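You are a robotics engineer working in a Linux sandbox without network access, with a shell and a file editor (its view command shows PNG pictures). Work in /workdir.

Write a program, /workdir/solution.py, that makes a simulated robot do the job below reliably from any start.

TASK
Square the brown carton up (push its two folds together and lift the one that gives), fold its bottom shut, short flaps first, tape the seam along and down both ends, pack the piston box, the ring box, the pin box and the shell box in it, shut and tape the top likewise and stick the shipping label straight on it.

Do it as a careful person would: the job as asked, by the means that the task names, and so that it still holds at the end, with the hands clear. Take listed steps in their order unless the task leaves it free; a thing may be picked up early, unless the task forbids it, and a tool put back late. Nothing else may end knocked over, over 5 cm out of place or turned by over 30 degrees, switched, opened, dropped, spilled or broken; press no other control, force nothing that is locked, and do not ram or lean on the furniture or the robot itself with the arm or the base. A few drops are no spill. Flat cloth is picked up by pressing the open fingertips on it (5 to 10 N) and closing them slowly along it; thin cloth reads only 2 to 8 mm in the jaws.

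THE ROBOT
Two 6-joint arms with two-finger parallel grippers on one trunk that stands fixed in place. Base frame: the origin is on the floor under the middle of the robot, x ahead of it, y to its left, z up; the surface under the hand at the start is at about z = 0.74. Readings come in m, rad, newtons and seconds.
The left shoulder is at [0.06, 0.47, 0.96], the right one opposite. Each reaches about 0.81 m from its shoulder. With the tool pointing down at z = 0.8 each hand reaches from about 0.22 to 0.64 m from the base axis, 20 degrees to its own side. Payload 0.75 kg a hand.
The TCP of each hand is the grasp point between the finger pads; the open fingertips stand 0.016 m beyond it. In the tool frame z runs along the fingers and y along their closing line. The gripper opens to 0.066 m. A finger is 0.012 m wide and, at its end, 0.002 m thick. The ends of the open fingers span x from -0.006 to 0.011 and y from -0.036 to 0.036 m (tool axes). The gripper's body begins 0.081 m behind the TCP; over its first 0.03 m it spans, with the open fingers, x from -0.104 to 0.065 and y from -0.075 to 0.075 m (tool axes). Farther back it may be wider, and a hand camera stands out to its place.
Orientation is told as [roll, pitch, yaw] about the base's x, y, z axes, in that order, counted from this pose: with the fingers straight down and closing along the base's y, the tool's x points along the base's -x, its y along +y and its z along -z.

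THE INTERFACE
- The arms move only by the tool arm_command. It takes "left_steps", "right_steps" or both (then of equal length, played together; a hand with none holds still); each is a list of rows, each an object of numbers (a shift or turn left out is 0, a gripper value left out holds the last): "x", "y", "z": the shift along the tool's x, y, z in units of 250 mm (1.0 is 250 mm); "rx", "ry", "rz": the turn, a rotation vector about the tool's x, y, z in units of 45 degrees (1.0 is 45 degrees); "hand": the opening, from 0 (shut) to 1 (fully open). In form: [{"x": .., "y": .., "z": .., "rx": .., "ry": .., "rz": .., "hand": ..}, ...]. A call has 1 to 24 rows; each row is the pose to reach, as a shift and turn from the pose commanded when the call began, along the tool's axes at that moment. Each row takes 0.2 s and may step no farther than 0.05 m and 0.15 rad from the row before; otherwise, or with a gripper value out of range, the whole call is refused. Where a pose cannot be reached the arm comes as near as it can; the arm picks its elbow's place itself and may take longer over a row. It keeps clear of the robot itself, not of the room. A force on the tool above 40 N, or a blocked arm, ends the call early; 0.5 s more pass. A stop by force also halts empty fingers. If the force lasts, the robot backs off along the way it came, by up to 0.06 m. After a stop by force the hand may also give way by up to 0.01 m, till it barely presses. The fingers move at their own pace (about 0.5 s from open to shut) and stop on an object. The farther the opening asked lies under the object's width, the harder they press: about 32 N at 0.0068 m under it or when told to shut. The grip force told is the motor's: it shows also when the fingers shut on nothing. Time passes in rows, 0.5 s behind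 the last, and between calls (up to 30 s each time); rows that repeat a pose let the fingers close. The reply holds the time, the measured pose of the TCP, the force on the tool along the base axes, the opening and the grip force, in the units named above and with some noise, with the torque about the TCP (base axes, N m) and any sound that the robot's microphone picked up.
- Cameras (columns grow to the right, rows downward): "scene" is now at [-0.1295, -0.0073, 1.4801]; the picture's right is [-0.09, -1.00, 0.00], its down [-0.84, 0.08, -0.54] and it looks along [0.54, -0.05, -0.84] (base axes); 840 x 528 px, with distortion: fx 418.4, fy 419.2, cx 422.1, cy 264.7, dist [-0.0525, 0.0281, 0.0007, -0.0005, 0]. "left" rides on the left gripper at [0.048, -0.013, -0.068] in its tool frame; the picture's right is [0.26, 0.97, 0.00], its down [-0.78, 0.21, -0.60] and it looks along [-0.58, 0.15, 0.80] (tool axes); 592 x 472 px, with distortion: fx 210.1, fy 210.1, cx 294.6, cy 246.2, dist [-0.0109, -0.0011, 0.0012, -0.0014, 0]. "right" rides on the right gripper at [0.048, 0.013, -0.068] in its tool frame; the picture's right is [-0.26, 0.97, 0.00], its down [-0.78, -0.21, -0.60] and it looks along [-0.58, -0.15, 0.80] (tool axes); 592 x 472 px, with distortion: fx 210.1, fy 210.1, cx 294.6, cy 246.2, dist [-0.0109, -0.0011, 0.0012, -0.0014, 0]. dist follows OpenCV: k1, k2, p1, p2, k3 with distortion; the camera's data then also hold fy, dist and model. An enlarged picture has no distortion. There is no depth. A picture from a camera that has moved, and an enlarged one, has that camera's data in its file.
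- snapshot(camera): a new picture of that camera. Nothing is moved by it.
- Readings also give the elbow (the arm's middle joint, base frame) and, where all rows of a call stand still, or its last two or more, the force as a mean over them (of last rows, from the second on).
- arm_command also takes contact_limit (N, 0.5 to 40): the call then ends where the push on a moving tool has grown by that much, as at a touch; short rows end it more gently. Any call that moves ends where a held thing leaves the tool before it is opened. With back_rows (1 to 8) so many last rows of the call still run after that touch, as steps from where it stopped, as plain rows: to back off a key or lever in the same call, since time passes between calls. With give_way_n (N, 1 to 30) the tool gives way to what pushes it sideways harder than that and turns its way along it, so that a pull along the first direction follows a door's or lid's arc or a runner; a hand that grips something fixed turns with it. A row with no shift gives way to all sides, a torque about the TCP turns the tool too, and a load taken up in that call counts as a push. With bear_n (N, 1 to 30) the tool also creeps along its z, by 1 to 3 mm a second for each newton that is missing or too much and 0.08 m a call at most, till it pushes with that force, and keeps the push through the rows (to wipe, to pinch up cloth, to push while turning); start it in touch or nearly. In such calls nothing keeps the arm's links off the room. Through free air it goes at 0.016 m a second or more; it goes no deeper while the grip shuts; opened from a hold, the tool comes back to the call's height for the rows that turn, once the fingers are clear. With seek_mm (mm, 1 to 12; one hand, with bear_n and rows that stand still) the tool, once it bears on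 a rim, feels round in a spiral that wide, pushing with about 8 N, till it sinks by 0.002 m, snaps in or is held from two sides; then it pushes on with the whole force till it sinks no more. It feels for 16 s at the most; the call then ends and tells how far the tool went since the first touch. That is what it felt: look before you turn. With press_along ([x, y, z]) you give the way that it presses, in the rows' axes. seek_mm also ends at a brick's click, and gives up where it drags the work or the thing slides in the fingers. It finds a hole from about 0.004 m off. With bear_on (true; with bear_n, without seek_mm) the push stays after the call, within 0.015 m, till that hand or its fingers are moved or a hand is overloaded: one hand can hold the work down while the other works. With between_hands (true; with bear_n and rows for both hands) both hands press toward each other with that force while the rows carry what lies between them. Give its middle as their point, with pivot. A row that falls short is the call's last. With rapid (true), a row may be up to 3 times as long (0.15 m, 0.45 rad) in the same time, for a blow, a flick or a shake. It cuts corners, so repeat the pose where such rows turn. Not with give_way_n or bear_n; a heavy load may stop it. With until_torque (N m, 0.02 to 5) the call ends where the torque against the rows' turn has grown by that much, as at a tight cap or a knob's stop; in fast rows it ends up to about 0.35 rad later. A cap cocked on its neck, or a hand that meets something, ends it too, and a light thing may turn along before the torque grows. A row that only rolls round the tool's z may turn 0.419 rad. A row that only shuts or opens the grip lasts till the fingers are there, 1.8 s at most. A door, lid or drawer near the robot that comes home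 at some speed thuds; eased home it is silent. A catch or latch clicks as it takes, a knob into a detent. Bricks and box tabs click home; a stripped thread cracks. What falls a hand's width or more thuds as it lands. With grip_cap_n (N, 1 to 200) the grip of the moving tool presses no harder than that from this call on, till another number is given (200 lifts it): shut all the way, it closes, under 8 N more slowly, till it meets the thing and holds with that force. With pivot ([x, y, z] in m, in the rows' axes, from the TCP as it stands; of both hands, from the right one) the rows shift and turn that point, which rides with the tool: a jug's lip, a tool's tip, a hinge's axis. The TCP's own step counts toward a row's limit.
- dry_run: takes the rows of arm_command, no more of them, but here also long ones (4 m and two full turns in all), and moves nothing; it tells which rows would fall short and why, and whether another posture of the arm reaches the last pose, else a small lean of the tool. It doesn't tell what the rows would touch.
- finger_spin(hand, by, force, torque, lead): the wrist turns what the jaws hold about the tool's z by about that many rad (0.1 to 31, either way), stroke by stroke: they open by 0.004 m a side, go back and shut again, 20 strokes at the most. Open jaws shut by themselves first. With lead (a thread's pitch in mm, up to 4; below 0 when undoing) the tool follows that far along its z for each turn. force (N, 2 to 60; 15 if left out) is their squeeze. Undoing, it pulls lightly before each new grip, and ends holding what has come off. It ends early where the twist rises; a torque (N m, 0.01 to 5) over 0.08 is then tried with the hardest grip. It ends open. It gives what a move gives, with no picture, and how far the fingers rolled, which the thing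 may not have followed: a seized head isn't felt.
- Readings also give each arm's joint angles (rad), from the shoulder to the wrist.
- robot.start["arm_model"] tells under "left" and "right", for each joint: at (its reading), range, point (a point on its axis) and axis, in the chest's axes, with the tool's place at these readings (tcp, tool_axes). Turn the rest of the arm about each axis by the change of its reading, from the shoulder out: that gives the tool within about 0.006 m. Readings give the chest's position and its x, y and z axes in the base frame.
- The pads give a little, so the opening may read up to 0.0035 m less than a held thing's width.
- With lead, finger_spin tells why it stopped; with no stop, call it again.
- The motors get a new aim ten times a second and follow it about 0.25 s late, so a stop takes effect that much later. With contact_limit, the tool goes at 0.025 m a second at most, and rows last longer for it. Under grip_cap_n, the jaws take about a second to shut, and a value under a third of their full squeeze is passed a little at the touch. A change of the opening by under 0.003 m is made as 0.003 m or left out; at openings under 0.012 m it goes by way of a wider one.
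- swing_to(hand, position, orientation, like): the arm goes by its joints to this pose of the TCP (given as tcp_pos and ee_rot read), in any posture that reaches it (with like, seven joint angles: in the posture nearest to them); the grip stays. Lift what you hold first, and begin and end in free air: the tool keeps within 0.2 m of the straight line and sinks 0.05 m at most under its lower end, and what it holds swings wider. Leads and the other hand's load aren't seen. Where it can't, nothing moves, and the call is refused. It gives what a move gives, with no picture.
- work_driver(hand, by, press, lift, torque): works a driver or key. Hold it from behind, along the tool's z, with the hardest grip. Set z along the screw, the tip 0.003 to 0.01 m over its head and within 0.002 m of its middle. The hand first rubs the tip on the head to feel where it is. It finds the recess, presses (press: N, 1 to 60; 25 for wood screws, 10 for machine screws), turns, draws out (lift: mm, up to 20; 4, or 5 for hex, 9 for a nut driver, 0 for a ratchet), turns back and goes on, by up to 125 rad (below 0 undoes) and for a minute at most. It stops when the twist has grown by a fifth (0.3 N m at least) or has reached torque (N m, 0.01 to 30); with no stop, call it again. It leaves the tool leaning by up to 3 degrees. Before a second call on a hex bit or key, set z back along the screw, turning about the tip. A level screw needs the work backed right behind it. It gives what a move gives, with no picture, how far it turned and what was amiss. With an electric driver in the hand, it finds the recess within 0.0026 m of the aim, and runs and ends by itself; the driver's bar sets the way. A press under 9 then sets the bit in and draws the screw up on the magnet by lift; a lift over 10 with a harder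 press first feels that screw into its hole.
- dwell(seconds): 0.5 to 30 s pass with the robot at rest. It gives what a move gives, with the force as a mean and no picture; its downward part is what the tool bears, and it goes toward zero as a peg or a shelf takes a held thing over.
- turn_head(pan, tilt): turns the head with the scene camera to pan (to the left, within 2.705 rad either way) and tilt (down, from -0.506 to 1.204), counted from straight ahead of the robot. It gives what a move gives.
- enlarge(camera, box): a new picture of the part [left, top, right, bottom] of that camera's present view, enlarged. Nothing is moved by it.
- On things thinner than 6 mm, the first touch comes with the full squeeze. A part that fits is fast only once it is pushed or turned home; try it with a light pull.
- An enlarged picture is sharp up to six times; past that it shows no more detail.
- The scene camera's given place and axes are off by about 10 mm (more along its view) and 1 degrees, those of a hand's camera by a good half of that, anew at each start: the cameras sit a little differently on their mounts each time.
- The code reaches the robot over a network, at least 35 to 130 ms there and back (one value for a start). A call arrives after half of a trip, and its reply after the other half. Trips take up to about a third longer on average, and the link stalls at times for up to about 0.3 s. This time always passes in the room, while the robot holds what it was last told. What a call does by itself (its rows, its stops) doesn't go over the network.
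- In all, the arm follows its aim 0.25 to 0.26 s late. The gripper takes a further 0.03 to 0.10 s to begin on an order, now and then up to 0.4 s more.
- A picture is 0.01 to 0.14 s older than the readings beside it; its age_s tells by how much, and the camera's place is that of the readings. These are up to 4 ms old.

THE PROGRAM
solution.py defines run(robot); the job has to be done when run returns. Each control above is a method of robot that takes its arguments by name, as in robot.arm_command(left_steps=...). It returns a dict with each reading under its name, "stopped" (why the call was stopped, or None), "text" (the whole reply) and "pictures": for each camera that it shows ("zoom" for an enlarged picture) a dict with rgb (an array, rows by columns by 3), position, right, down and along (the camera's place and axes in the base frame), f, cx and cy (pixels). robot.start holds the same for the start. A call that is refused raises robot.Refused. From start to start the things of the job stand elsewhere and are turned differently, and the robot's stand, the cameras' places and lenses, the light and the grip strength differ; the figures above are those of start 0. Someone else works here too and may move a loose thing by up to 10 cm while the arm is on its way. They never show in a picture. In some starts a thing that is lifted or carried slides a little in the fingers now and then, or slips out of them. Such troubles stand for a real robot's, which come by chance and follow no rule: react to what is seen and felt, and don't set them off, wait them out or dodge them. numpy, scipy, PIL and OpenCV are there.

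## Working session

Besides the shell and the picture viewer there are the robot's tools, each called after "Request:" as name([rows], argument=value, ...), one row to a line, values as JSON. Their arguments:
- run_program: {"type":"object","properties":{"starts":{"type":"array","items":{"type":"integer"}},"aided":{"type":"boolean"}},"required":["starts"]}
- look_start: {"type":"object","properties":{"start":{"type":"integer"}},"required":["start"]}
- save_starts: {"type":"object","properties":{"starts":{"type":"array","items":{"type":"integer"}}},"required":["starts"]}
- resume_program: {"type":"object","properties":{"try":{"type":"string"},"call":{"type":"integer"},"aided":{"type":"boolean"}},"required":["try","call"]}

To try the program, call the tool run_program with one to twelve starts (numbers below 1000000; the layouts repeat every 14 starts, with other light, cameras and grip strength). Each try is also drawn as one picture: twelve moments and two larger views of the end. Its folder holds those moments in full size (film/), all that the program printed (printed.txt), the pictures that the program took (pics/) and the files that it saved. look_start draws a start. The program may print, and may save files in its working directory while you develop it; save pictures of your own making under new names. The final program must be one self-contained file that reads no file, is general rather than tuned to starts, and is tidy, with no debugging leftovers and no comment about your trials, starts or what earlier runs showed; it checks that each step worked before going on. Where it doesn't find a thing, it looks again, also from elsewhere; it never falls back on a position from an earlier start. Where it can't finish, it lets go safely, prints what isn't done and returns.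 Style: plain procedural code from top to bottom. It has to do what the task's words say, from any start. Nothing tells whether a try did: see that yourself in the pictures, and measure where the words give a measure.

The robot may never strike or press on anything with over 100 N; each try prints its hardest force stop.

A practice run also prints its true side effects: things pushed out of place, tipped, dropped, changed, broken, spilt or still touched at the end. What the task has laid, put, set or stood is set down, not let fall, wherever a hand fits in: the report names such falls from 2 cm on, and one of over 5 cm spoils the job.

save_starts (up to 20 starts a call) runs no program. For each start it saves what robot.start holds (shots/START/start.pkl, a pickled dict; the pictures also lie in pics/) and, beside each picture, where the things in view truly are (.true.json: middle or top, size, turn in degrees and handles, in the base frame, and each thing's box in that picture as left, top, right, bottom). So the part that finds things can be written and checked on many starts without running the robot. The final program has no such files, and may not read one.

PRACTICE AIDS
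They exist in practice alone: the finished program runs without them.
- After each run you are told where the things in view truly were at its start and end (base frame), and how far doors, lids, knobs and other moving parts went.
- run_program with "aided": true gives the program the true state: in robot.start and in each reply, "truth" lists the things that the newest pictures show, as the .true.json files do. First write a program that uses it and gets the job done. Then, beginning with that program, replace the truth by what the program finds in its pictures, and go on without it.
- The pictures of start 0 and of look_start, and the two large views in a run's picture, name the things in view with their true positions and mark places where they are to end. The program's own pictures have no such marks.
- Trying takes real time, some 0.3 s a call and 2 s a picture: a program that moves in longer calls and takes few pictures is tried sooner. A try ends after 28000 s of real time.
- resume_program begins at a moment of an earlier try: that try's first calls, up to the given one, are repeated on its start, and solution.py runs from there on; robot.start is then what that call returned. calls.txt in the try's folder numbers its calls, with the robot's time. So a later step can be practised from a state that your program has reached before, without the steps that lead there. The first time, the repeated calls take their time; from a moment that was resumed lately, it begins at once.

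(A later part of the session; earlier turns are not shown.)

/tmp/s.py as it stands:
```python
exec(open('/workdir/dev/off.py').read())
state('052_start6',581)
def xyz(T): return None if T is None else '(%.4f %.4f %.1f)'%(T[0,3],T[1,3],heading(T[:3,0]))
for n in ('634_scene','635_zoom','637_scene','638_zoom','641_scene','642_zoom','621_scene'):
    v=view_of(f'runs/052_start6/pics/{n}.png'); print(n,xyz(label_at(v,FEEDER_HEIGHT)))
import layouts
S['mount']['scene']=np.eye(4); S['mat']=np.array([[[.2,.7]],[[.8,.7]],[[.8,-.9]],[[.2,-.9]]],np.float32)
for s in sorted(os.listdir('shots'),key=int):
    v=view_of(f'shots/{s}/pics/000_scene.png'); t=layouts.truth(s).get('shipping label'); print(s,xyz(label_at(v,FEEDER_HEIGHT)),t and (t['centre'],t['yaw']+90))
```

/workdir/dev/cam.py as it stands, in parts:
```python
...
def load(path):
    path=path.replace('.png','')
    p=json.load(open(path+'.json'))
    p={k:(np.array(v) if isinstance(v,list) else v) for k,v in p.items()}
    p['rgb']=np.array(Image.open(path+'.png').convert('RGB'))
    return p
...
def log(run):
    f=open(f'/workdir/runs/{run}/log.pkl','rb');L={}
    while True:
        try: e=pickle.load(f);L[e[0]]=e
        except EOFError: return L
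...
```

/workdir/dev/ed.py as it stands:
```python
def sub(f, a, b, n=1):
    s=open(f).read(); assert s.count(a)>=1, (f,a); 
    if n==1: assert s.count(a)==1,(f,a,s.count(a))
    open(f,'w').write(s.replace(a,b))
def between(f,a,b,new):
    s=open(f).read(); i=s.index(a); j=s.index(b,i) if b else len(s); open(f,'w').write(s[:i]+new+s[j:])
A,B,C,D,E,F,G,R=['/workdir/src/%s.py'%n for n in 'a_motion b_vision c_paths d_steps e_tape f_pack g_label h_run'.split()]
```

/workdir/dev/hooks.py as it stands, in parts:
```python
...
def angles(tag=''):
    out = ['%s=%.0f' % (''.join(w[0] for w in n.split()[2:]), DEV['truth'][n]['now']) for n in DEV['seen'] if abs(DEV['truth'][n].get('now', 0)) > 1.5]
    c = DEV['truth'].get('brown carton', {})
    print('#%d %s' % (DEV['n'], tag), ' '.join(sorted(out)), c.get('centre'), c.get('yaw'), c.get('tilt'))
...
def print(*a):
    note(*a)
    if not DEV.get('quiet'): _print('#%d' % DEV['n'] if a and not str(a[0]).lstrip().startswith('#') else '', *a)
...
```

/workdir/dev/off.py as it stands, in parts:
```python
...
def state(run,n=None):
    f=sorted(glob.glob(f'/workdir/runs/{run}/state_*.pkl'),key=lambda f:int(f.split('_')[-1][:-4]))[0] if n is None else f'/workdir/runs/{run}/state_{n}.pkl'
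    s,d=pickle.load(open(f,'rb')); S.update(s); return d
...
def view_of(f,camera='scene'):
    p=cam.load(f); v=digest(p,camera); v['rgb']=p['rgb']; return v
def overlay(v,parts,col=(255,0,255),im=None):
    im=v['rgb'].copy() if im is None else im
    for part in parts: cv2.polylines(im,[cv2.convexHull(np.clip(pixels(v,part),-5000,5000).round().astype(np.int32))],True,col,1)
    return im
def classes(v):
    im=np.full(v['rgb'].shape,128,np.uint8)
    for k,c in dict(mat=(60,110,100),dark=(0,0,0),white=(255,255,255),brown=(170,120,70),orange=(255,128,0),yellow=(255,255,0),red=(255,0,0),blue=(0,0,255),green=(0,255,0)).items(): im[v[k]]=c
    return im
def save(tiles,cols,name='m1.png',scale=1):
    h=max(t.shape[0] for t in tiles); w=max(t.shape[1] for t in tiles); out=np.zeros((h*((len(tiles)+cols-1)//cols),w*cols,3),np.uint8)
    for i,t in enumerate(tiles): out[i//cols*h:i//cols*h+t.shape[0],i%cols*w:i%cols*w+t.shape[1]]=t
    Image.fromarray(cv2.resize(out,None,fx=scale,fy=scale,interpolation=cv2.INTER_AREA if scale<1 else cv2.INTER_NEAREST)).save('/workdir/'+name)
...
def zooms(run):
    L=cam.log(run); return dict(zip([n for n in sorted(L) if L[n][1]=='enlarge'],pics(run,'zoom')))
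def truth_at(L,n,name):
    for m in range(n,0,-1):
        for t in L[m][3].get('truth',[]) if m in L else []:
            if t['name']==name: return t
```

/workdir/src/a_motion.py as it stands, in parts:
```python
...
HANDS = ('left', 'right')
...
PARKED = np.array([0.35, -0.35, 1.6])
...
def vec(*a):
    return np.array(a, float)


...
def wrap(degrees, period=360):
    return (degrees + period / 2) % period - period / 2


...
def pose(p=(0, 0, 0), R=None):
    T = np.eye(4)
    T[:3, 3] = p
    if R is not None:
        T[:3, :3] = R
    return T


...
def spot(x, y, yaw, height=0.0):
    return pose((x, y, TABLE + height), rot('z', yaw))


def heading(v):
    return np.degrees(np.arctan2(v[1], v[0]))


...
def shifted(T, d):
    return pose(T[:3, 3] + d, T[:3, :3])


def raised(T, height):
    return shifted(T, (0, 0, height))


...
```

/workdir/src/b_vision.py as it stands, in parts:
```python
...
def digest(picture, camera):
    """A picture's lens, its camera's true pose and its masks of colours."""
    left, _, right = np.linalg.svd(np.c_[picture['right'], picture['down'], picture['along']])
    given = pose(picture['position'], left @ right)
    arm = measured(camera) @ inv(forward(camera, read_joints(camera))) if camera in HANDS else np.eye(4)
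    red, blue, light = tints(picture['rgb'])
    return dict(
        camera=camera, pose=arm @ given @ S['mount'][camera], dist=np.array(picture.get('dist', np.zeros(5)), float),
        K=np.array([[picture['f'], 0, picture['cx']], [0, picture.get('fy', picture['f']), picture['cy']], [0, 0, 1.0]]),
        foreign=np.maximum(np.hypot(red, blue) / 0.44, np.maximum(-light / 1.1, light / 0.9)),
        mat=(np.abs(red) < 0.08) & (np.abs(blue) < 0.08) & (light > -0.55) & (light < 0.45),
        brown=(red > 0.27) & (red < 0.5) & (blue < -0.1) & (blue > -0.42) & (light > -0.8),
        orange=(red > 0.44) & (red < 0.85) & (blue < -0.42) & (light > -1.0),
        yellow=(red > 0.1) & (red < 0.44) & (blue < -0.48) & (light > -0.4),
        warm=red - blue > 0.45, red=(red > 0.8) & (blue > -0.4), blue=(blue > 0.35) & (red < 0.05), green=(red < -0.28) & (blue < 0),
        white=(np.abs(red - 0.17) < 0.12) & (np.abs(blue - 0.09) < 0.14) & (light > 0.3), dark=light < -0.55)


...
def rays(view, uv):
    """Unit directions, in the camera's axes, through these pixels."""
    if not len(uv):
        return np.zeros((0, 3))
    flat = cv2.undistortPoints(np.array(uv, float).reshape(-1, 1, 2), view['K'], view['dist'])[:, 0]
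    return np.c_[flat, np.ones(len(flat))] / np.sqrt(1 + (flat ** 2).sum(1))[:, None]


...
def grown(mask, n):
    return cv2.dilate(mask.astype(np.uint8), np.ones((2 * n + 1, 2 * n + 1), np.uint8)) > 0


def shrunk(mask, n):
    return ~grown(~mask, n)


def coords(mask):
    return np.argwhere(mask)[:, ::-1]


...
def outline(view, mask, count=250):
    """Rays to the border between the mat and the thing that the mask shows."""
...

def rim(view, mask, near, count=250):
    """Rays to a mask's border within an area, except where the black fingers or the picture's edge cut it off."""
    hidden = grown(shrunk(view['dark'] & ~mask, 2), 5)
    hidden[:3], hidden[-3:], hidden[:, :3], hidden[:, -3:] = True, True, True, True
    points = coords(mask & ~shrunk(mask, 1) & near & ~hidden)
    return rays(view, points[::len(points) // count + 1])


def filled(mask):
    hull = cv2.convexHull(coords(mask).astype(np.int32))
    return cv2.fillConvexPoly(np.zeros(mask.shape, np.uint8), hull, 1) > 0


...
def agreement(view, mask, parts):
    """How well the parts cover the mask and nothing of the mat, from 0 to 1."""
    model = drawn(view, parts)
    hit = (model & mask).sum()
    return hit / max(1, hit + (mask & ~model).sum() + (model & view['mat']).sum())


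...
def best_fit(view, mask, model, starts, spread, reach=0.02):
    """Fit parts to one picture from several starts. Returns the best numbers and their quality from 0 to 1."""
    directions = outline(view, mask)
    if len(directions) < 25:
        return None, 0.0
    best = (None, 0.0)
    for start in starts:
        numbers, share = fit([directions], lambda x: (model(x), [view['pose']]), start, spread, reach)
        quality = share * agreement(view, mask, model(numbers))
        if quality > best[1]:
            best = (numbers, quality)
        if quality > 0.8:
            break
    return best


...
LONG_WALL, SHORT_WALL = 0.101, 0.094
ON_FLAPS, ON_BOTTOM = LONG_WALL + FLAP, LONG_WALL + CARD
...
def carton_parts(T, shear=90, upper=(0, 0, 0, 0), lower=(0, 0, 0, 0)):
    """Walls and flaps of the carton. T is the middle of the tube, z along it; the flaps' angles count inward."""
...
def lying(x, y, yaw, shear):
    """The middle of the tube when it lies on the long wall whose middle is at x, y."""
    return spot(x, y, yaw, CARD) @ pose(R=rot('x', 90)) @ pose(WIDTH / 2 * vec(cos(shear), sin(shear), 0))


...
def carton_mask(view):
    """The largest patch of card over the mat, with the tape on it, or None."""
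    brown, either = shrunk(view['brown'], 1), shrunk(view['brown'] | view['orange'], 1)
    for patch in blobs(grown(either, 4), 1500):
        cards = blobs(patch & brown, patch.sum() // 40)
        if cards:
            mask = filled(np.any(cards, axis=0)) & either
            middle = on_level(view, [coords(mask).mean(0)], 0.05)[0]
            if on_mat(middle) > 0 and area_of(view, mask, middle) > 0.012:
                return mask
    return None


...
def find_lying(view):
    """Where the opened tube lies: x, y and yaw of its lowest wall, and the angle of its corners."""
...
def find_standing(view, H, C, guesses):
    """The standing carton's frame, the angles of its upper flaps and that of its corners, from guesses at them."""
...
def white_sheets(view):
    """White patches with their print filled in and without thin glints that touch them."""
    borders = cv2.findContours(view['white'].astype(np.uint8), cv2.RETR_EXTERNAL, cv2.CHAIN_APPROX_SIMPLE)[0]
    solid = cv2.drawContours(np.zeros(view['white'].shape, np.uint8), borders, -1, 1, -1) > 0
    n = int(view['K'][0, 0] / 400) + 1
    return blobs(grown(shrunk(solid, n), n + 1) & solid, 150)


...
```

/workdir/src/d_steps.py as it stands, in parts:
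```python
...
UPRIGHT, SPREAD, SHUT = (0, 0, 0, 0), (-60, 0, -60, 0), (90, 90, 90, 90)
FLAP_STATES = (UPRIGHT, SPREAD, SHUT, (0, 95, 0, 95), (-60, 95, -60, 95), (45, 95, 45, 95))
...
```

View /workdir/m1.png

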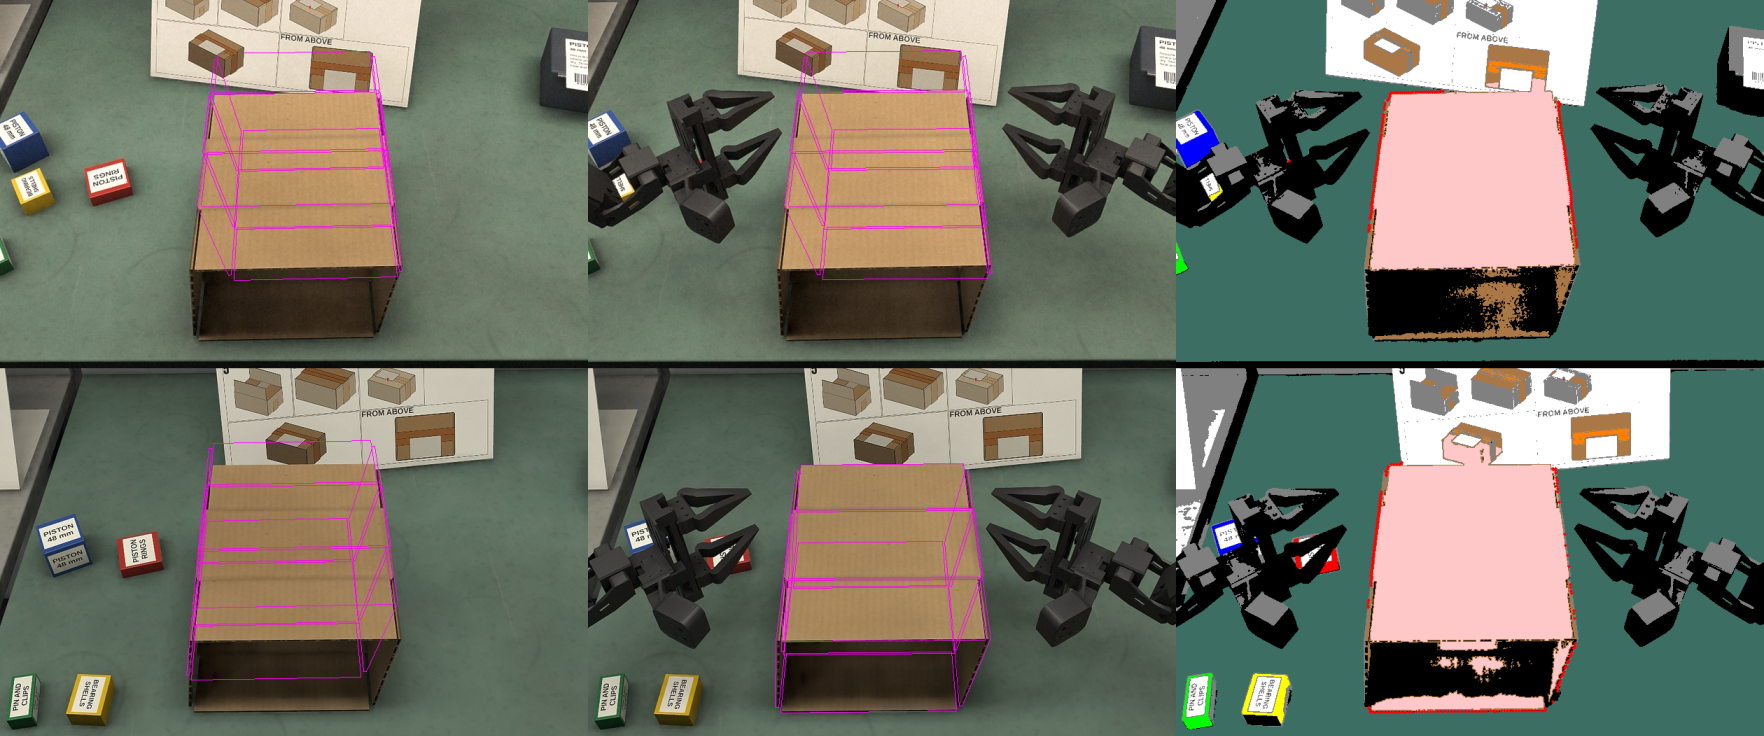

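```bash
cd /workdir; python3 - <<'EOF'
exec(open('/workdir/dev/ed.py').read())
sub(B,"brown=(red > 0.27) & (red < 0.5) & (blue < -0.1) & (blue > -0.42) & (light > -0.8),","brown=(red > 0.27) & (red < 0.5) & (blue < np.where(light < -0.8, -0.03, -0.1)) & (blue > -0.42) & (light > -1.9),")
sub(B,'''def rim(view, mask, near, count=250):''','''def skyline(view, mask, count=60):
    """Rays to the border between the thing that the mask shows and something white behind it."""
    points = coords(grown(mask, 1) & ~mask & grown(shrunk(view['white'] & ~grown(mask, 2), 1), 4))
    return rays(view, points[::max(6, len(points) // count + 1)])


def rim(view, mask, near, count=250):''')
sub(B,'''    """How well the parts cover the mask and nothing of the mat, from 0 to 1."""''','''    """How well the parts cover the mask and nothing of the mat or of white things beside it, from 0 to 1."""''')
sub(B,"(model & view['mat']).sum())","(model & (view['mat'] | view['white'] & ~mask)).sum())")
sub(B,"    directions = outline(view, mask)\n","    directions = np.vstack([outline(view, mask), skyline(view, mask)])\n")
sub(B,'''def filled(mask):''','''def plugged(mask):
    """The mask without its holes."""
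    borders = cv2.findContours(mask.astype(np.uint8), cv2.RETR_EXTERNAL, cv2.CHAIN_APPROX_SIMPLE)[0]
    return cv2.drawContours(np.zeros(mask.shape, np.uint8), borders, -1, 1, -1) > 0


def filled(mask):''')
sub(B,'''    borders = cv2.findContours(view['white'].astype(np.uint8), cv2.RETR_EXTERNAL, cv2.CHAIN_APPROX_SIMPLE)[0]
    solid = cv2.drawContours(np.zeros(view['white'].shape, np.uint8), borders, -1, 1, -1) > 0
    n = int(view['K'][0, 0] / 400) + 1
''','''    solid, n = plugged(view['white']), int(view['K'][0, 0] / 400) + 1
''')
sub(B,'''            mask = filled(np.any(cards, axis=0)) & either
''','''            mask = plugged(filled(np.any(cards, axis=0)) & either) & ~view['mat']
''')
EOF
cat > dev/cartons.py <<'EOF'
"""offline: carton finders on all zooms of the given aided runs"""
exec(open('/workdir/dev/off.py').read())
carton_view=lambda v:(v,carton_mask(v))
Q=[]; _bf=best_fit
def best_fit(*a):
    r=_bf(*a); Q.append(r[1]); return r
tiles=[]
for run in sys.argv[1:]:
    fs=sorted(glob.glob(f'/workdir/runs/{run}/state_*.pkl'),key=lambda f:int(f.split('_')[-1][:-4])); m=int(fs[1].split('_')[-1][:-4]); state(run,m); L=cam.log(run); last=None; out=[]
    for n,f in zooms(run).items():
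        if n<m or L[n][2]['camera']!='scene' or not 900<cam.load(f)['f']<1400: continue
        t=truth_at(L,n,'brown carton'); w=truth_at(L,n,'brown carton back wall')
        if w['now']>150: continue
        v=view_of(f); mask=carton_mask(v)
        if mask is None or mask[:,:3].any() or mask[:,-3:].any(): continue
        busy=any(np.abs(L[n][4]['q'][h][:3]-PARKED).max()>.05 for h in HANDS); key=(np.round(t['centre'],2).tolist(),busy,round(truth_at(L,n,'brown carton back top flap')['now'],-1),round(truth_at(L,n,'brown carton back bottom flap')['now'],-1))
        if key==last: continue
        last=key; c=vec(*t['centre']); Q.clear()
        if t.get('tilt',0)<45:
            x=find_lying(v); find_standing(v,ON_FLAPS,spot(.38,.02,-90),[UPRIGHT]); parts=x is not None and carton_parts(lying(*x),x[3])
            e=None if x is None else np.r_[(x[:2]-c[:2])*1000,x[2]-t['yaw'],x[3]-180+w['now']]; k='L'
        else:
            H=ON_FLAPS if c[2]>.83 else ON_BOTTOM; end='bottom' if H==ON_FLAPS else 'top'; a=truth_at(L,n,'brown carton back %s flap'%end)['now']; b=truth_at(L,n,'brown carton left %s flap'%end)['now']
            fl=min(FLAP_STATES,key=lambda s:abs(s[0]-a)+.1*abs(s[1]-b)); side=1 if H==ON_FLAPS else -1
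            C0=spot(*c[:2],t['yaw'])@pose((0,side*.0768,0)); r=find_standing(v,H,shifted(C0,(.005,.005,0)),[fl]); k='S'
            if H==ON_FLAPS and fl==UPRIGHT: find_lying(v)
            e=None if r is None else np.r_[(r[0][:2,3]-C0[:2,3])*1000,wrap(heading(r[0][:3,0])-t['yaw'],180),r[2]-90,r[1][0]-a]
            parts=r is not None and carton_parts(raised(r[0],H-LONG_WALL/2),r[2],r[1],[0 if H==ON_FLAPS else 90]*4)
        out.append('%d%s%s%s q%s'%(n,k,'*'*busy,None if e is None else np.round(e).astype(int).tolist(),'/'.join('%.2f'%q for q in Q)))
        if e is None or np.abs(e[:2]).max()>9 or Q[0]<.65: tiles.append(overlay(v,parts or [])); im=classes(v); im[mask]=(255,200,200); tiles.append(im)
    print(run,' | '.join(out).replace(', ',','))
if tiles: save(tiles[:12],4,scale=.55)
print(len(tiles)//2,'doubtful')
EOF
time python3 dev/cartons.py 056_start5 056_start3 056_start0 056_start6
```

```text
056_start5 223L[6,1,0,0] q0.94/0.60 | 230L*[6,1,0,0] q0.94/0.57 | 239L[7,0,0,0] q0.98/0.56 | 250L*[7,-1,0,1] q0.96/0.74 | 254L[7,0,0,0] q0.99/0.53 | 258L*[7,0,0,0] q0.99/0.75 | 270L[6,1,0,1] q1.00/0.80
056_start3 236L[2,5,0,0] q0.88/0.52 | 243L*[2,5,0,0] q0.88/0.51 | 247L[2,5,0,0] q0.88/0.52 | 252L*[2,5,0,0] q0.88/0.51 | 256L[2,5,0,0] q0.87/0.52 | 261L*[2,5,0,0] q0.88/0.52 | 265L[2,5,0,0] q0.88/0.52 | 270L*[2,5,0,0] q0.88/0.51
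056_start0 214L[2,1,-1,0] q0.98/0.70 | 221L*[2,0,-1,0] q0.98/0.61 | 230S[5,2,0,2,0] q0.80/0.37 | 236S*[5,2,0,2,0] q0.78/0.38 | 248S[4,0,0,1,-1] q0.78 | 251S*[4,0,0,0,-1] q0.75 | 259S[5,-3,0,-4,0] q0.97 | 262S*[6,-3,0,-3,-1] q0.85 | 269S*[4,-1,0,-2,-3] q0.87 | 303S[3,-2,0,-4,-2] q0.99 | 315S*[4,-2,0,-3,-2] q1.00 | 322S*[5,-2,0,-3,1] q0.97
056_start6 161L[-1,-2,0,0] q0.99/0.50 | 168L*[-1,-2,0,0] q0.99/0.50 | 177S[0,-1,-1,2,0] q0.89/0.35 | 183S*[-1,-1,-1,2,0] q0.89/0.36 | 195S[-1,-4,-1,0,0] q0.88 | 198S*[-1,-4,-1,0,0] q0.90 | 206S[-1,-5,1,-4,-1] q0.87 | 209S*[0,-4,0,-2,-2] q0.83 | 216S*[-2,-4,1,-2,0] q0.73 | 257S[-2,-3,0,-4,-12] q0.96 | 278S*[-1,-3,0,-4,-11] q0.93 | 286S[-1,-5,0,-2,-1] q0.96 | 289S*[-1,-5,0,-2,-1] q0.97 | 299S[-2,-6,0,2,-1] q1.00 | 307S*[0,-3,1,3,-1] q0.88 | 314S[-2,-6,0,2,-1] q1.00 | 334S*[-2,-6,0,2,-1] q0.99 | 347S[-2,-7,0,2,-1] q0.99 | 362S*[-2,-6,0,2,-1] q0.99 | 374S[-2,-6,0,2,-1] q1.00 | 413S*[-2,-6,0,2,-2] q1.00 | 425S[-2,-7,0,2,-1] q1.00 | 450S*[-1,-6,0,2,-1] q1.00 | 463S[-2,-7,0,2,-1] q0.99 | 467S*[-2,-7,0,2,-1] q1.00 | 479S[-6,-6,-1,3,9] q0.89 | 482S*[-1,-5,-1,3,-2] q1.00 | 490S[-2,-5,0,1,-2] q0.92 | 493S*[-3,-4,1,1,-1] q1.00 | 500S*[-4,-3,1,1,0] q1.00 | 540S[-4,-3,0,1,-4] q0.96 | 557S*[-5,-5,1,0,0] q0.92 | 565S[-3,-6,0,1,0] q0.94 | 579S*[-3,-6,0,1,0] q0.91 | 604S[-2,-6,0,2,0] q0.94
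0 doubtful
real	0m38.736s
user	0m38.463s
sys	0m0.619s
```

```bash
cd /workdir && ls && wc -l src/*.py && cat dev/x.sh dev/e0.py && cat src/h_run.py
```

```text
__pycache__
dev
m1.png
m2.png
pics
runs
shots
solution.py
src
start0
  396 src/a_motion.py
  559 src/b_vision.py
  145 src/c_paths.py
  461 src/d_steps.py
  232 src/e_tape.py
  103 src/f_pack.py
   98 src/g_label.py
   41 src/h_run.py
 2035 total
#!/bin/bash
# x.sh exp.py : solution.py = src + hooks + experiment
cd /workdir; cat src/*.py dev/hooks.py "$@" > solution.py; python3 -m py_compile solution.py


# ---------------------------------------------------------------- the job

STEPS = [('find the carton', calibrate), ('make room', clear_bench), ('square the carton up', square_up),
         ('stand it on its top', stand_up), ('shut and tape the bottom', shut_and_tape),
         ('put the tape gun down', tidy_gun), ('turn the carton over', turn_over), ('open its top', spread_long_flaps),
         *[('pack the ' + name, pack_box, name) for name in BOXES],
         ('shut and tape the top', shut_and_tape), ('put the tape gun back', tidy_gun),
         ('stick the label on', lay_label), ('check the label', check_label)]


def let_go():
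    """Put back what the hands hold; what cannot be put back is lowered until it rests."""
    try:
        persist(withdraw)
    except Trouble:
        pass
    hand = S['held'][0] if S['held'] else 'right'
    if S['held'] or S['label hold'] is not None:
        T = measured(hand)
        move({hand: raised(T, TABLE + 0.02 - T[2, 3])}, 0.025, contact_limit=12)
        squeeze({hand: OPEN})
        S['held'] = None
        withdraw()


def run(robot):
    steps = list(STEPS)
    wake(robot)
    try:
        while steps:
            persist(*steps[0][1:])
            steps.pop(0)
        print('The carton is packed, taped and labelled.')
    except Trouble:
        print('Not done: %s.' % ', '.join(step[0] for step in steps))
        try:
            let_go()
        except Trouble as trouble:
            print('Letting go: %s' % trouble)
```

```bash
cd /workdir && cat src/a_motion.py
```

```text
"""Erect, tape, pack, shut and label a carton with two soft arms."""
import itertools

import cv2
import numpy as np
from scipy.spatial.transform import Rotation

HANDS = ('left', 'right')
SIDE = {'left': -1.0, 'right': 1.0}
TABLE = 0.74
DOWN = np.diag([-1.0, 1.0, -1.0])
TIP = 0.016
OPEN = 0.066
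UPPER_ARM, ARM_OFFSET, FOREARM, HAND_LENGTH = 0.3059, 0.1970, 0.3, 0.1998
JOINT_RANGE = np.array([[-3.05, 3.05], [-1.81, 1.22], [0.4, 2.85], [-3.05, 3.05], [-1.83, 2.19], [-3.05, 3.05]])
PARKED = np.array([0.35, -0.35, 1.6])
# Degrees that each joint yields per newton metre, and degrees that friction holds it back.
OWN_SAG = np.array([0.0, 0.179, 0.07, 0.39, 0.162, 0.0])
LOAD_SAG = np.array([0.35, 0.25, 0.25, 0.7, 0.35, 3.0])
LINK_FLEX = np.array([0.0, 0.02, 0.0, 0.15, 0.15, 0.0])
JOINT_FRICTION = np.array([0.174, 0.31, 0.12, 0.2, 0.25, 0.18])
GEAR_FRICTION = np.array([0.0, 0.096, 0.068, 0.005, 0.036, 0.0])
NO_LOAD = (0.0, np.zeros(3))

S = {}


class Trouble(Exception):
    """A step that did not work."""


# ---------------------------------------------------------------- geometry

def vec(*a):
    return np.array(a, float)


def unit(v):
    return np.asarray(v, float) / np.linalg.norm(v)


def cos(degrees):
    return np.cos(np.radians(degrees))


def sin(degrees):
    return np.sin(np.radians(degrees))


def wrap(degrees, period=360):
    return (degrees + period / 2) % period - period / 2


def rot(axis, degrees):
    axis = np.eye(3)['xyz'.index(axis)] if isinstance(axis, str) else unit(axis)
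    return cv2.Rodrigues(axis * np.radians(degrees))[0]


def pose(p=(0, 0, 0), R=None):
    T = np.eye(4)
    T[:3, 3] = p
    if R is not None:
        T[:3, :3] = R
    return T


def nudge(v):
    return pose(v[:3], cv2.Rodrigues(np.array(v[3:6], float))[0])


def spot(x, y, yaw, height=0.0):
    return pose((x, y, TABLE + height), rot('z', yaw))


def heading(v):
    return np.degrees(np.arctan2(v[1], v[0]))


def inv(T):
    return pose(-T[:3, :3].T @ T[:3, 3], T[:3, :3].T)


def apply(T, P):
    return np.asarray(P, float) @ T[:3, :3].T + T[:3, 3]


def shifted(T, d):
    return pose(T[:3, 3] + d, T[:3, :3])


def raised(T, height):
    return shifted(T, (0, 0, height))


def turn_between(A, B):
    return Rotation.from_matrix(A[:3, :3].T @ B[:3, :3]).as_rotvec()


def blend(A, B, t):
    return pose(A[:3, 3] + t * (B[:3, 3] - A[:3, 3]), A[:3, :3] @ cv2.Rodrigues(t * turn_between(A, B))[0])


def axes(z, y=None, x=None):
    z = unit(z)
    y = unit(np.cross(z, np.cross(y, z) if x is None else x))
    return np.c_[np.cross(y, z), y, z]


def at_tip(p, R):
    return pose(np.asarray(p, float) - R[:, 2] * TIP, R)


# ---------------------------------------------------------------- the arms' model

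def shoulder(hand):
    return vec(0.06, -0.47 * SIDE[hand], 0.96)


def forward(hand, q):
    s, d = SIDE[hand], np.degrees(q)
    turned = rot('z', s * d[0])
    elbow = shoulder(hand) + turned @ rot('y', d[1] + np.degrees(ARM_OFFSET))[:, 2] * UPPER_ARM
    forearm = turned @ rot('y', d[1] + d[2])
    R = forearm @ rot('z', s * d[3]) @ rot('y', d[4]) @ rot('z', s * d[5])
    return pose(elbow + forearm[:, 2] * FOREARM + R[:, 2] * HAND_LENGTH, R)


def solve(hand, T, wrist):
    """Joint angles for a tool pose, with the wrist bent one way (1) or the other (-1); None if out of reach."""
    s = SIDE[hand]
    w = T[:3, 3] - T[:3, 2] * HAND_LENGTH - shoulder(hand)
    c = (w @ w - UPPER_ARM ** 2 - FOREARM ** 2) / (2 * UPPER_ARM * FOREARM)
    if abs(c) > 1:
        return None
    bend, turn = np.arccos(c), np.arctan2(w[1], w[0])
    upper = np.arctan2(np.hypot(w[0], w[1]), w[2]) - np.arctan2(FOREARM * np.sin(bend), UPPER_ARM + FOREARM * c)
    M = (rot('z', np.degrees(turn)) @ rot('y', np.degrees(upper + bend))).T @ T[:3, :3]
    return vec(s * turn, upper - ARM_OFFSET, bend + ARM_OFFSET, s * np.arctan2(wrist * M[1, 2], wrist * M[0, 2]),
               wrist * np.arccos(np.clip(M[2, 2], -1, 1)), s * np.arctan2(wrist * M[2, 1], -wrist * M[2, 0]))


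def weight_torques(hand, q, load=NO_LOAD):
    """The torques on the joints from the arm's own weight and from its load."""
    def energy(q):
        T = forward(hand, q)
        own = 2.0 * UPPER_ARM * np.cos(q[1] + ARM_OFFSET) + 1.66 * FOREARM * np.cos(q[1] + q[2]) + 0.108 * T[2, 2]
        return 9.81 * vec(own, load[0] * apply(T, load[1])[2])

    return ((np.array([energy(q + d) for d in 1e-4 * np.eye(6)]) - energy(q)) / 1e-4).T


def read_joints(hand):
    return np.delete(S['now'][hand + '_joint angles'], 2)


def joints(hand):
    """The true posture: the motors' readings with their offsets and the links' flex."""
    q = read_joints(hand)
    return q + S['offset'][hand] - np.radians(LINK_FLEX * weight_torques(hand, q, S['load'][hand]).sum(0))


def measured(hand):
    return forward(hand, joints(hand))


def lead(hand, q):
    """The pose to command so that the soft arm comes to the posture q, which becomes its aim."""
    S['way'][hand] = np.clip(S['way'][hand] + (q - S['q'][hand]) / 0.002, -1, 1)
    S['q'][hand], S['aim'][hand] = q, forward(hand, q)
    own, load = weight_torques(hand, q, S['load'][hand])
    friction = 0.9 * S['way'][hand] * (JOINT_FRICTION + GEAR_FRICTION * np.abs(own + load))
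    lag = OWN_SAG * own + LOAD_SAG * load + LINK_FLEX * (own + load) + friction
    return forward(hand, q - S['offset'][hand] + np.radians(lag))


def pressing(hand, T, force, point):
    """The aim at which the soft arm, held at T by what it touches, pushes with this force at this point."""
    q = solve(hand, T, np.sign(S['q'][hand][4]))
    if q is None:
        raise Trouble('the %s arm cannot reach' % hand)
    local = apply(inv(T), point)
    torque = np.array([(apply(forward(hand, q + d), local) - point) @ force for d in 1e-4 * np.eye(6)]) / 1e-4
    return forward(hand, q + np.radians(LOAD_SAG * torque))


def best_posture(hand, path):
    """The posture at the path's first pose from which all of it can be followed, and its room to the joint limits."""
    poses = path[:1]
    for A, B in zip(path, path[1:]):
        n = int(np.ceil(row_count(A, B, 0.2, 1.0)))
        poses += [blend(A, B, (k + 1) / n) for k in range(n)]
    best = (None, -9.0)
    for wrist in (np.sign(S['q'][hand][4]), -np.sign(S['q'][hand][4])):
        qs = [solve(hand, T, wrist) for T in poses]
        if any(q is None for q in qs):
            break
        qs = np.unwrap(qs, axis=0)
        room = min((qs - JOINT_RANGE[:, 0]).min(), (JOINT_RANGE[:, 1] - qs).min(),
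                   0.9 - np.abs(np.diff(qs, axis=0)).max(initial=0))
        if room > best[1] and best[1] < 0.15:
            best = (qs[0], room)
    return best


def gripper_points(width):
    """Points on the outside of the fingers, the rail, the two cameras and the wrist, in tool axes."""
    half = width / 2
    sections = [((-0.002, 0.009), half + 0.002, TIP), ((-0.011, 0.015), half + 0.012, -0.01),
                ((-0.018, 0.021), half + 0.02, -0.032), ((-0.027, 0.027), min(0.075, half + 0.03), -0.055),
                ((-0.025, 0.025), 0.075, -0.081), ((-0.025, 0.025), 0.04, -0.081), ((-0.025, 0.025), 0.075, -0.104),
                ((0.04, 0.064), 0.03, -0.068), ((0.04, 0.064), 0.03, -0.1), ((-0.104, -0.065), 0.025, -0.1),
                ((-0.112, -0.06), 0.025, -0.145), ((-0.035, 0.035), 0.035, -0.17), ((-0.035, 0.035), 0.04, -0.23)]
    return np.array([(x, s * y, z) for xs, y, z in sections for x in xs for s in (-1, 0, 1) if s or z < -0.06])


def distance_to(points, solid):
    """How far the nearest of these points is from a solid, which is a pose and three half sizes."""
    d = np.abs(apply(inv(solid[0]), points)) - solid[1]
    return (np.linalg.norm(np.maximum(d, 0), axis=1) + np.minimum(d.max(1), 0)).min()


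def clearance(path, width, solids=()):
    """The least gap between the gripper on this path and the solids, the robot itself and the table."""
    local = gripper_points(width)
    points = np.vstack([apply(T, local) for T in path])
    robot = [(pose((-0.325, 0, 0.536)), vec(0.5, 1.0, 0.3))] + [(pose(shoulder(hand)), vec(0.09, 0.1, 0.13)) for hand in HANDS]
    body = points[np.tile(local[:, 2] < -0.02, len(path))]
    return min([body[:, 2].min() - TABLE] + [distance_to(points, solid) for solid in (*robot, *solids)])


def margin(hand, path, width=OPEN, solids=()):
    """How comfortable a path is: 1 with ample room for the joints and the gripper, below 0 if it cannot be done."""
    gap = clearance(path, width, solids) / 0.015
    return gap if gap < 0 else min(1.0, gap, best_posture(hand, path)[1] / 0.15)


def choose(options, score):
    """The first of the options that is comfortable, else the best that can be done at all."""
    best, best_score = None, 0.0
    for option in options:
        value = score(option)
        if value > best_score + 0.05:
            best, best_score = option, value
        if best_score > 0.95:
            break
    if best is None:
        raise Trouble('no free way for the arms')
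    return best


# ---------------------------------------------------------------- moving

def call(name, **args):
    try:
        reply = getattr(S['robot'], name)(**args)
    except S['robot'].Refused as refusal:
        halted()
        raise Trouble('%s was refused: %s' % (name, refusal)) from refusal
    if 'clock' in reply:
        S['now'] = reply
    S['heard'] += ' '.join(line for line in reply['text'].split('\n') if 'heard' in line)
    return reply


def halted():
    """At the start and after a stop, the command of each arm is about the pose that it reads."""
    S['adrift'] = set(HANDS)
    for hand in HANDS:
        turn = Rotation.from_euler('xyz', S['now'][hand + '_ee_rot']).as_matrix()
        S['sent'][hand] = pose(S['now'][hand + '_tcp_pos'], turn @ DOWN)
        S['q'][hand], S['aim'][hand] = joints(hand), measured(hand)


def row_count(A, B, speed, turn):
    return max(np.linalg.norm(B[:3, 3] - A[:3, 3]) / speed, np.linalg.norm(turn_between(A, B)) / turn) / 0.2


def play(paths, grips=None, **options):
    """Lead the arms through rows of postures, 24 to a call. Returns why they stopped, or None."""
    rows = {hand: [] for hand in paths}
    last = {hand: S['sent'][hand] for hand in paths}
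    for postures in zip(*paths.values()):
        to = {hand: lead(hand, q) for hand, q in zip(paths, postures)}
        n = max(1, int(np.ceil(max(row_count(last[hand], to[hand], 0.24, 0.72) for hand in paths))))
        for hand in paths:
            rows[hand] += [blend(last[hand], to[hand], (k + 1) / n) for k in range(n)]
        last = to
    for first in range(0, len(rows[hand]), 24):
        args = {hand + '_steps': [] for hand in paths}
        for hand in paths:
            for T in rows[hand][first:first + 24]:
                d = inv(S['sent'][hand]) @ T
                values = np.r_[d[:3, 3] / 0.25, turn_between(np.eye(4), d) / (np.pi / 4)]
                row = dict(zip(('x', 'y', 'z', 'rx', 'ry', 'rz'), values.tolist()))
                if grips and hand in grips:
                    row['hand'] = float(np.clip(grips[hand] / OPEN, 0, 1))
                args[hand + '_steps'].append(row)
            S['sent'][hand] = T
        reply = call('arm_command', **args, **options)
        stopped = reply['stopped'] or ('a pose was out of reach' if 'out of reach' in reply['text'] else None)
        if stopped:
            halted()
            return stopped
    return None


def move(goals, speed=0.15, grips=None, turn=0.5, **options):
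    """Straight moves through the given poses, all hands in step. Returns why they stopped, or None."""
    goals = {hand: goal if isinstance(goal, list) else [goal] for hand, goal in goals.items()}
    last = {hand: S['aim'][hand] for hand in goals}
    paths = {hand: [S['q'][hand]] for hand in goals}
    for i in range(max(len(goal) for goal in goals.values())):
        to = {hand: goal[min(i, len(goal) - 1)] for hand, goal in goals.items()}
        n = max(1, int(np.ceil(max(row_count(last[hand], to[hand], speed, turn) for hand in goals))))
        for hand, path in paths.items():
            for k in range(n):
                q = solve(hand, blend(last[hand], to[hand], (k + 1) / n), np.sign(path[-1][4]))
                if q is None:
                    raise Trouble('the %s arm cannot reach' % hand)
                path.append(np.unwrap([path[-1], q], axis=0)[1])
        last = to
    return play({hand: path[1:] for hand, path in paths.items()}, grips, **options)


def swing(goals, speed=0.22, grips=None):
    """Move through the given postures along straight lines in joint space, all hands in step."""
    paths = {}
    for hand, postures in goals.items():
        path = [S['q'][hand]]
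        for q in np.atleast_2d(postures):
            line = [forward(hand, between) for between in np.linspace(path[-1], q, 7)]
            n = sum(row_count(A, B, speed, 0.65) for A, B in zip(line, line[1:]))
            n = max(1, int(np.ceil(max(n, np.abs(q - path[-1]).max() / 0.16))))
            path += list(np.linspace(path[-1], q, n + 1)[1:])
        paths[hand] = path[1:]
    n = max(len(path) for path in paths.values())
    stopped = play({hand: path + path[-1:] * (n - len(path)) for hand, path in paths.items()}, grips)
    for hand in goals:
        if not stopped and (hand in S['adrift'] or np.abs(joints(hand) - S['q'][hand]).max() > 0.15):
            anchor(hand)
    return stopped


def anchor(hand):
    """Tell the arm its aim and posture in absolute terms, since rows only count from the last command."""
    T = lead(hand, S['q'][hand])
    call('swing_to', hand=hand, position=T[:3, 3].tolist(), like=np.insert(S['q'][hand], 2, 0.0).tolist(),
         orientation=Rotation.from_matrix(T[:3, :3] @ DOWN).as_euler('xyz').tolist())
    S['sent'][hand] = T
    S['adrift'].discard(hand)


def parking(q):
    return np.r_[PARKED, q[3:]]


def parked(hand):
    return np.abs(S['q'][hand][:3] - PARKED).max() < 0.05


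def park(*hands):
    """Take the hands up and aside, out of the head camera's way."""
    away = [hand for hand in hands or HANDS if not parked(hand)]
    if away:
        swing({hand: parking(S['q'][hand]) for hand in away})


def route(hand, q):
    """Postures that lead to q: directly if the gripper keeps its height, else by way of the parking place."""
    now = S['q'][hand]
    points = gripper_points(OPEN)
    for postures in ([q], [parking(q), q], [parking(now), q]):
        line = np.vstack([np.linspace(a, b, 9) for a, b in zip([now] + postures, postures)])
        lows = [apply(forward(hand, between), points)[:, 2].min() for between in line]
        if min(lows) > min(lows[0], lows[-1], TABLE + 0.28) - 0.01:
            return postures
    return [parking(now), parking(q), q]


def goto(paths, grips=None):
    """Bring each hand to the first pose of its path, in a posture from which it can follow the rest."""
    goals = {}
    for hand, path in paths.items():
        q, room = best_posture(hand, path)
        if room < 0:
            raise Trouble('the %s arm cannot reach' % hand)
        goals[hand] = route(hand, q)
    if swing(goals, grips=grips):
        raise Trouble('a hand met something on its way')


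def squeeze(widths, **options):
    """Work the grippers while the arms stand still."""
    rows = {hand + '_steps': [{'hand': float(np.clip(width / OPEN, 0, 1))}] * 4 for hand, width in widths.items()}
    if call('arm_command', **rows, **options)['stopped']:
        halted()
```

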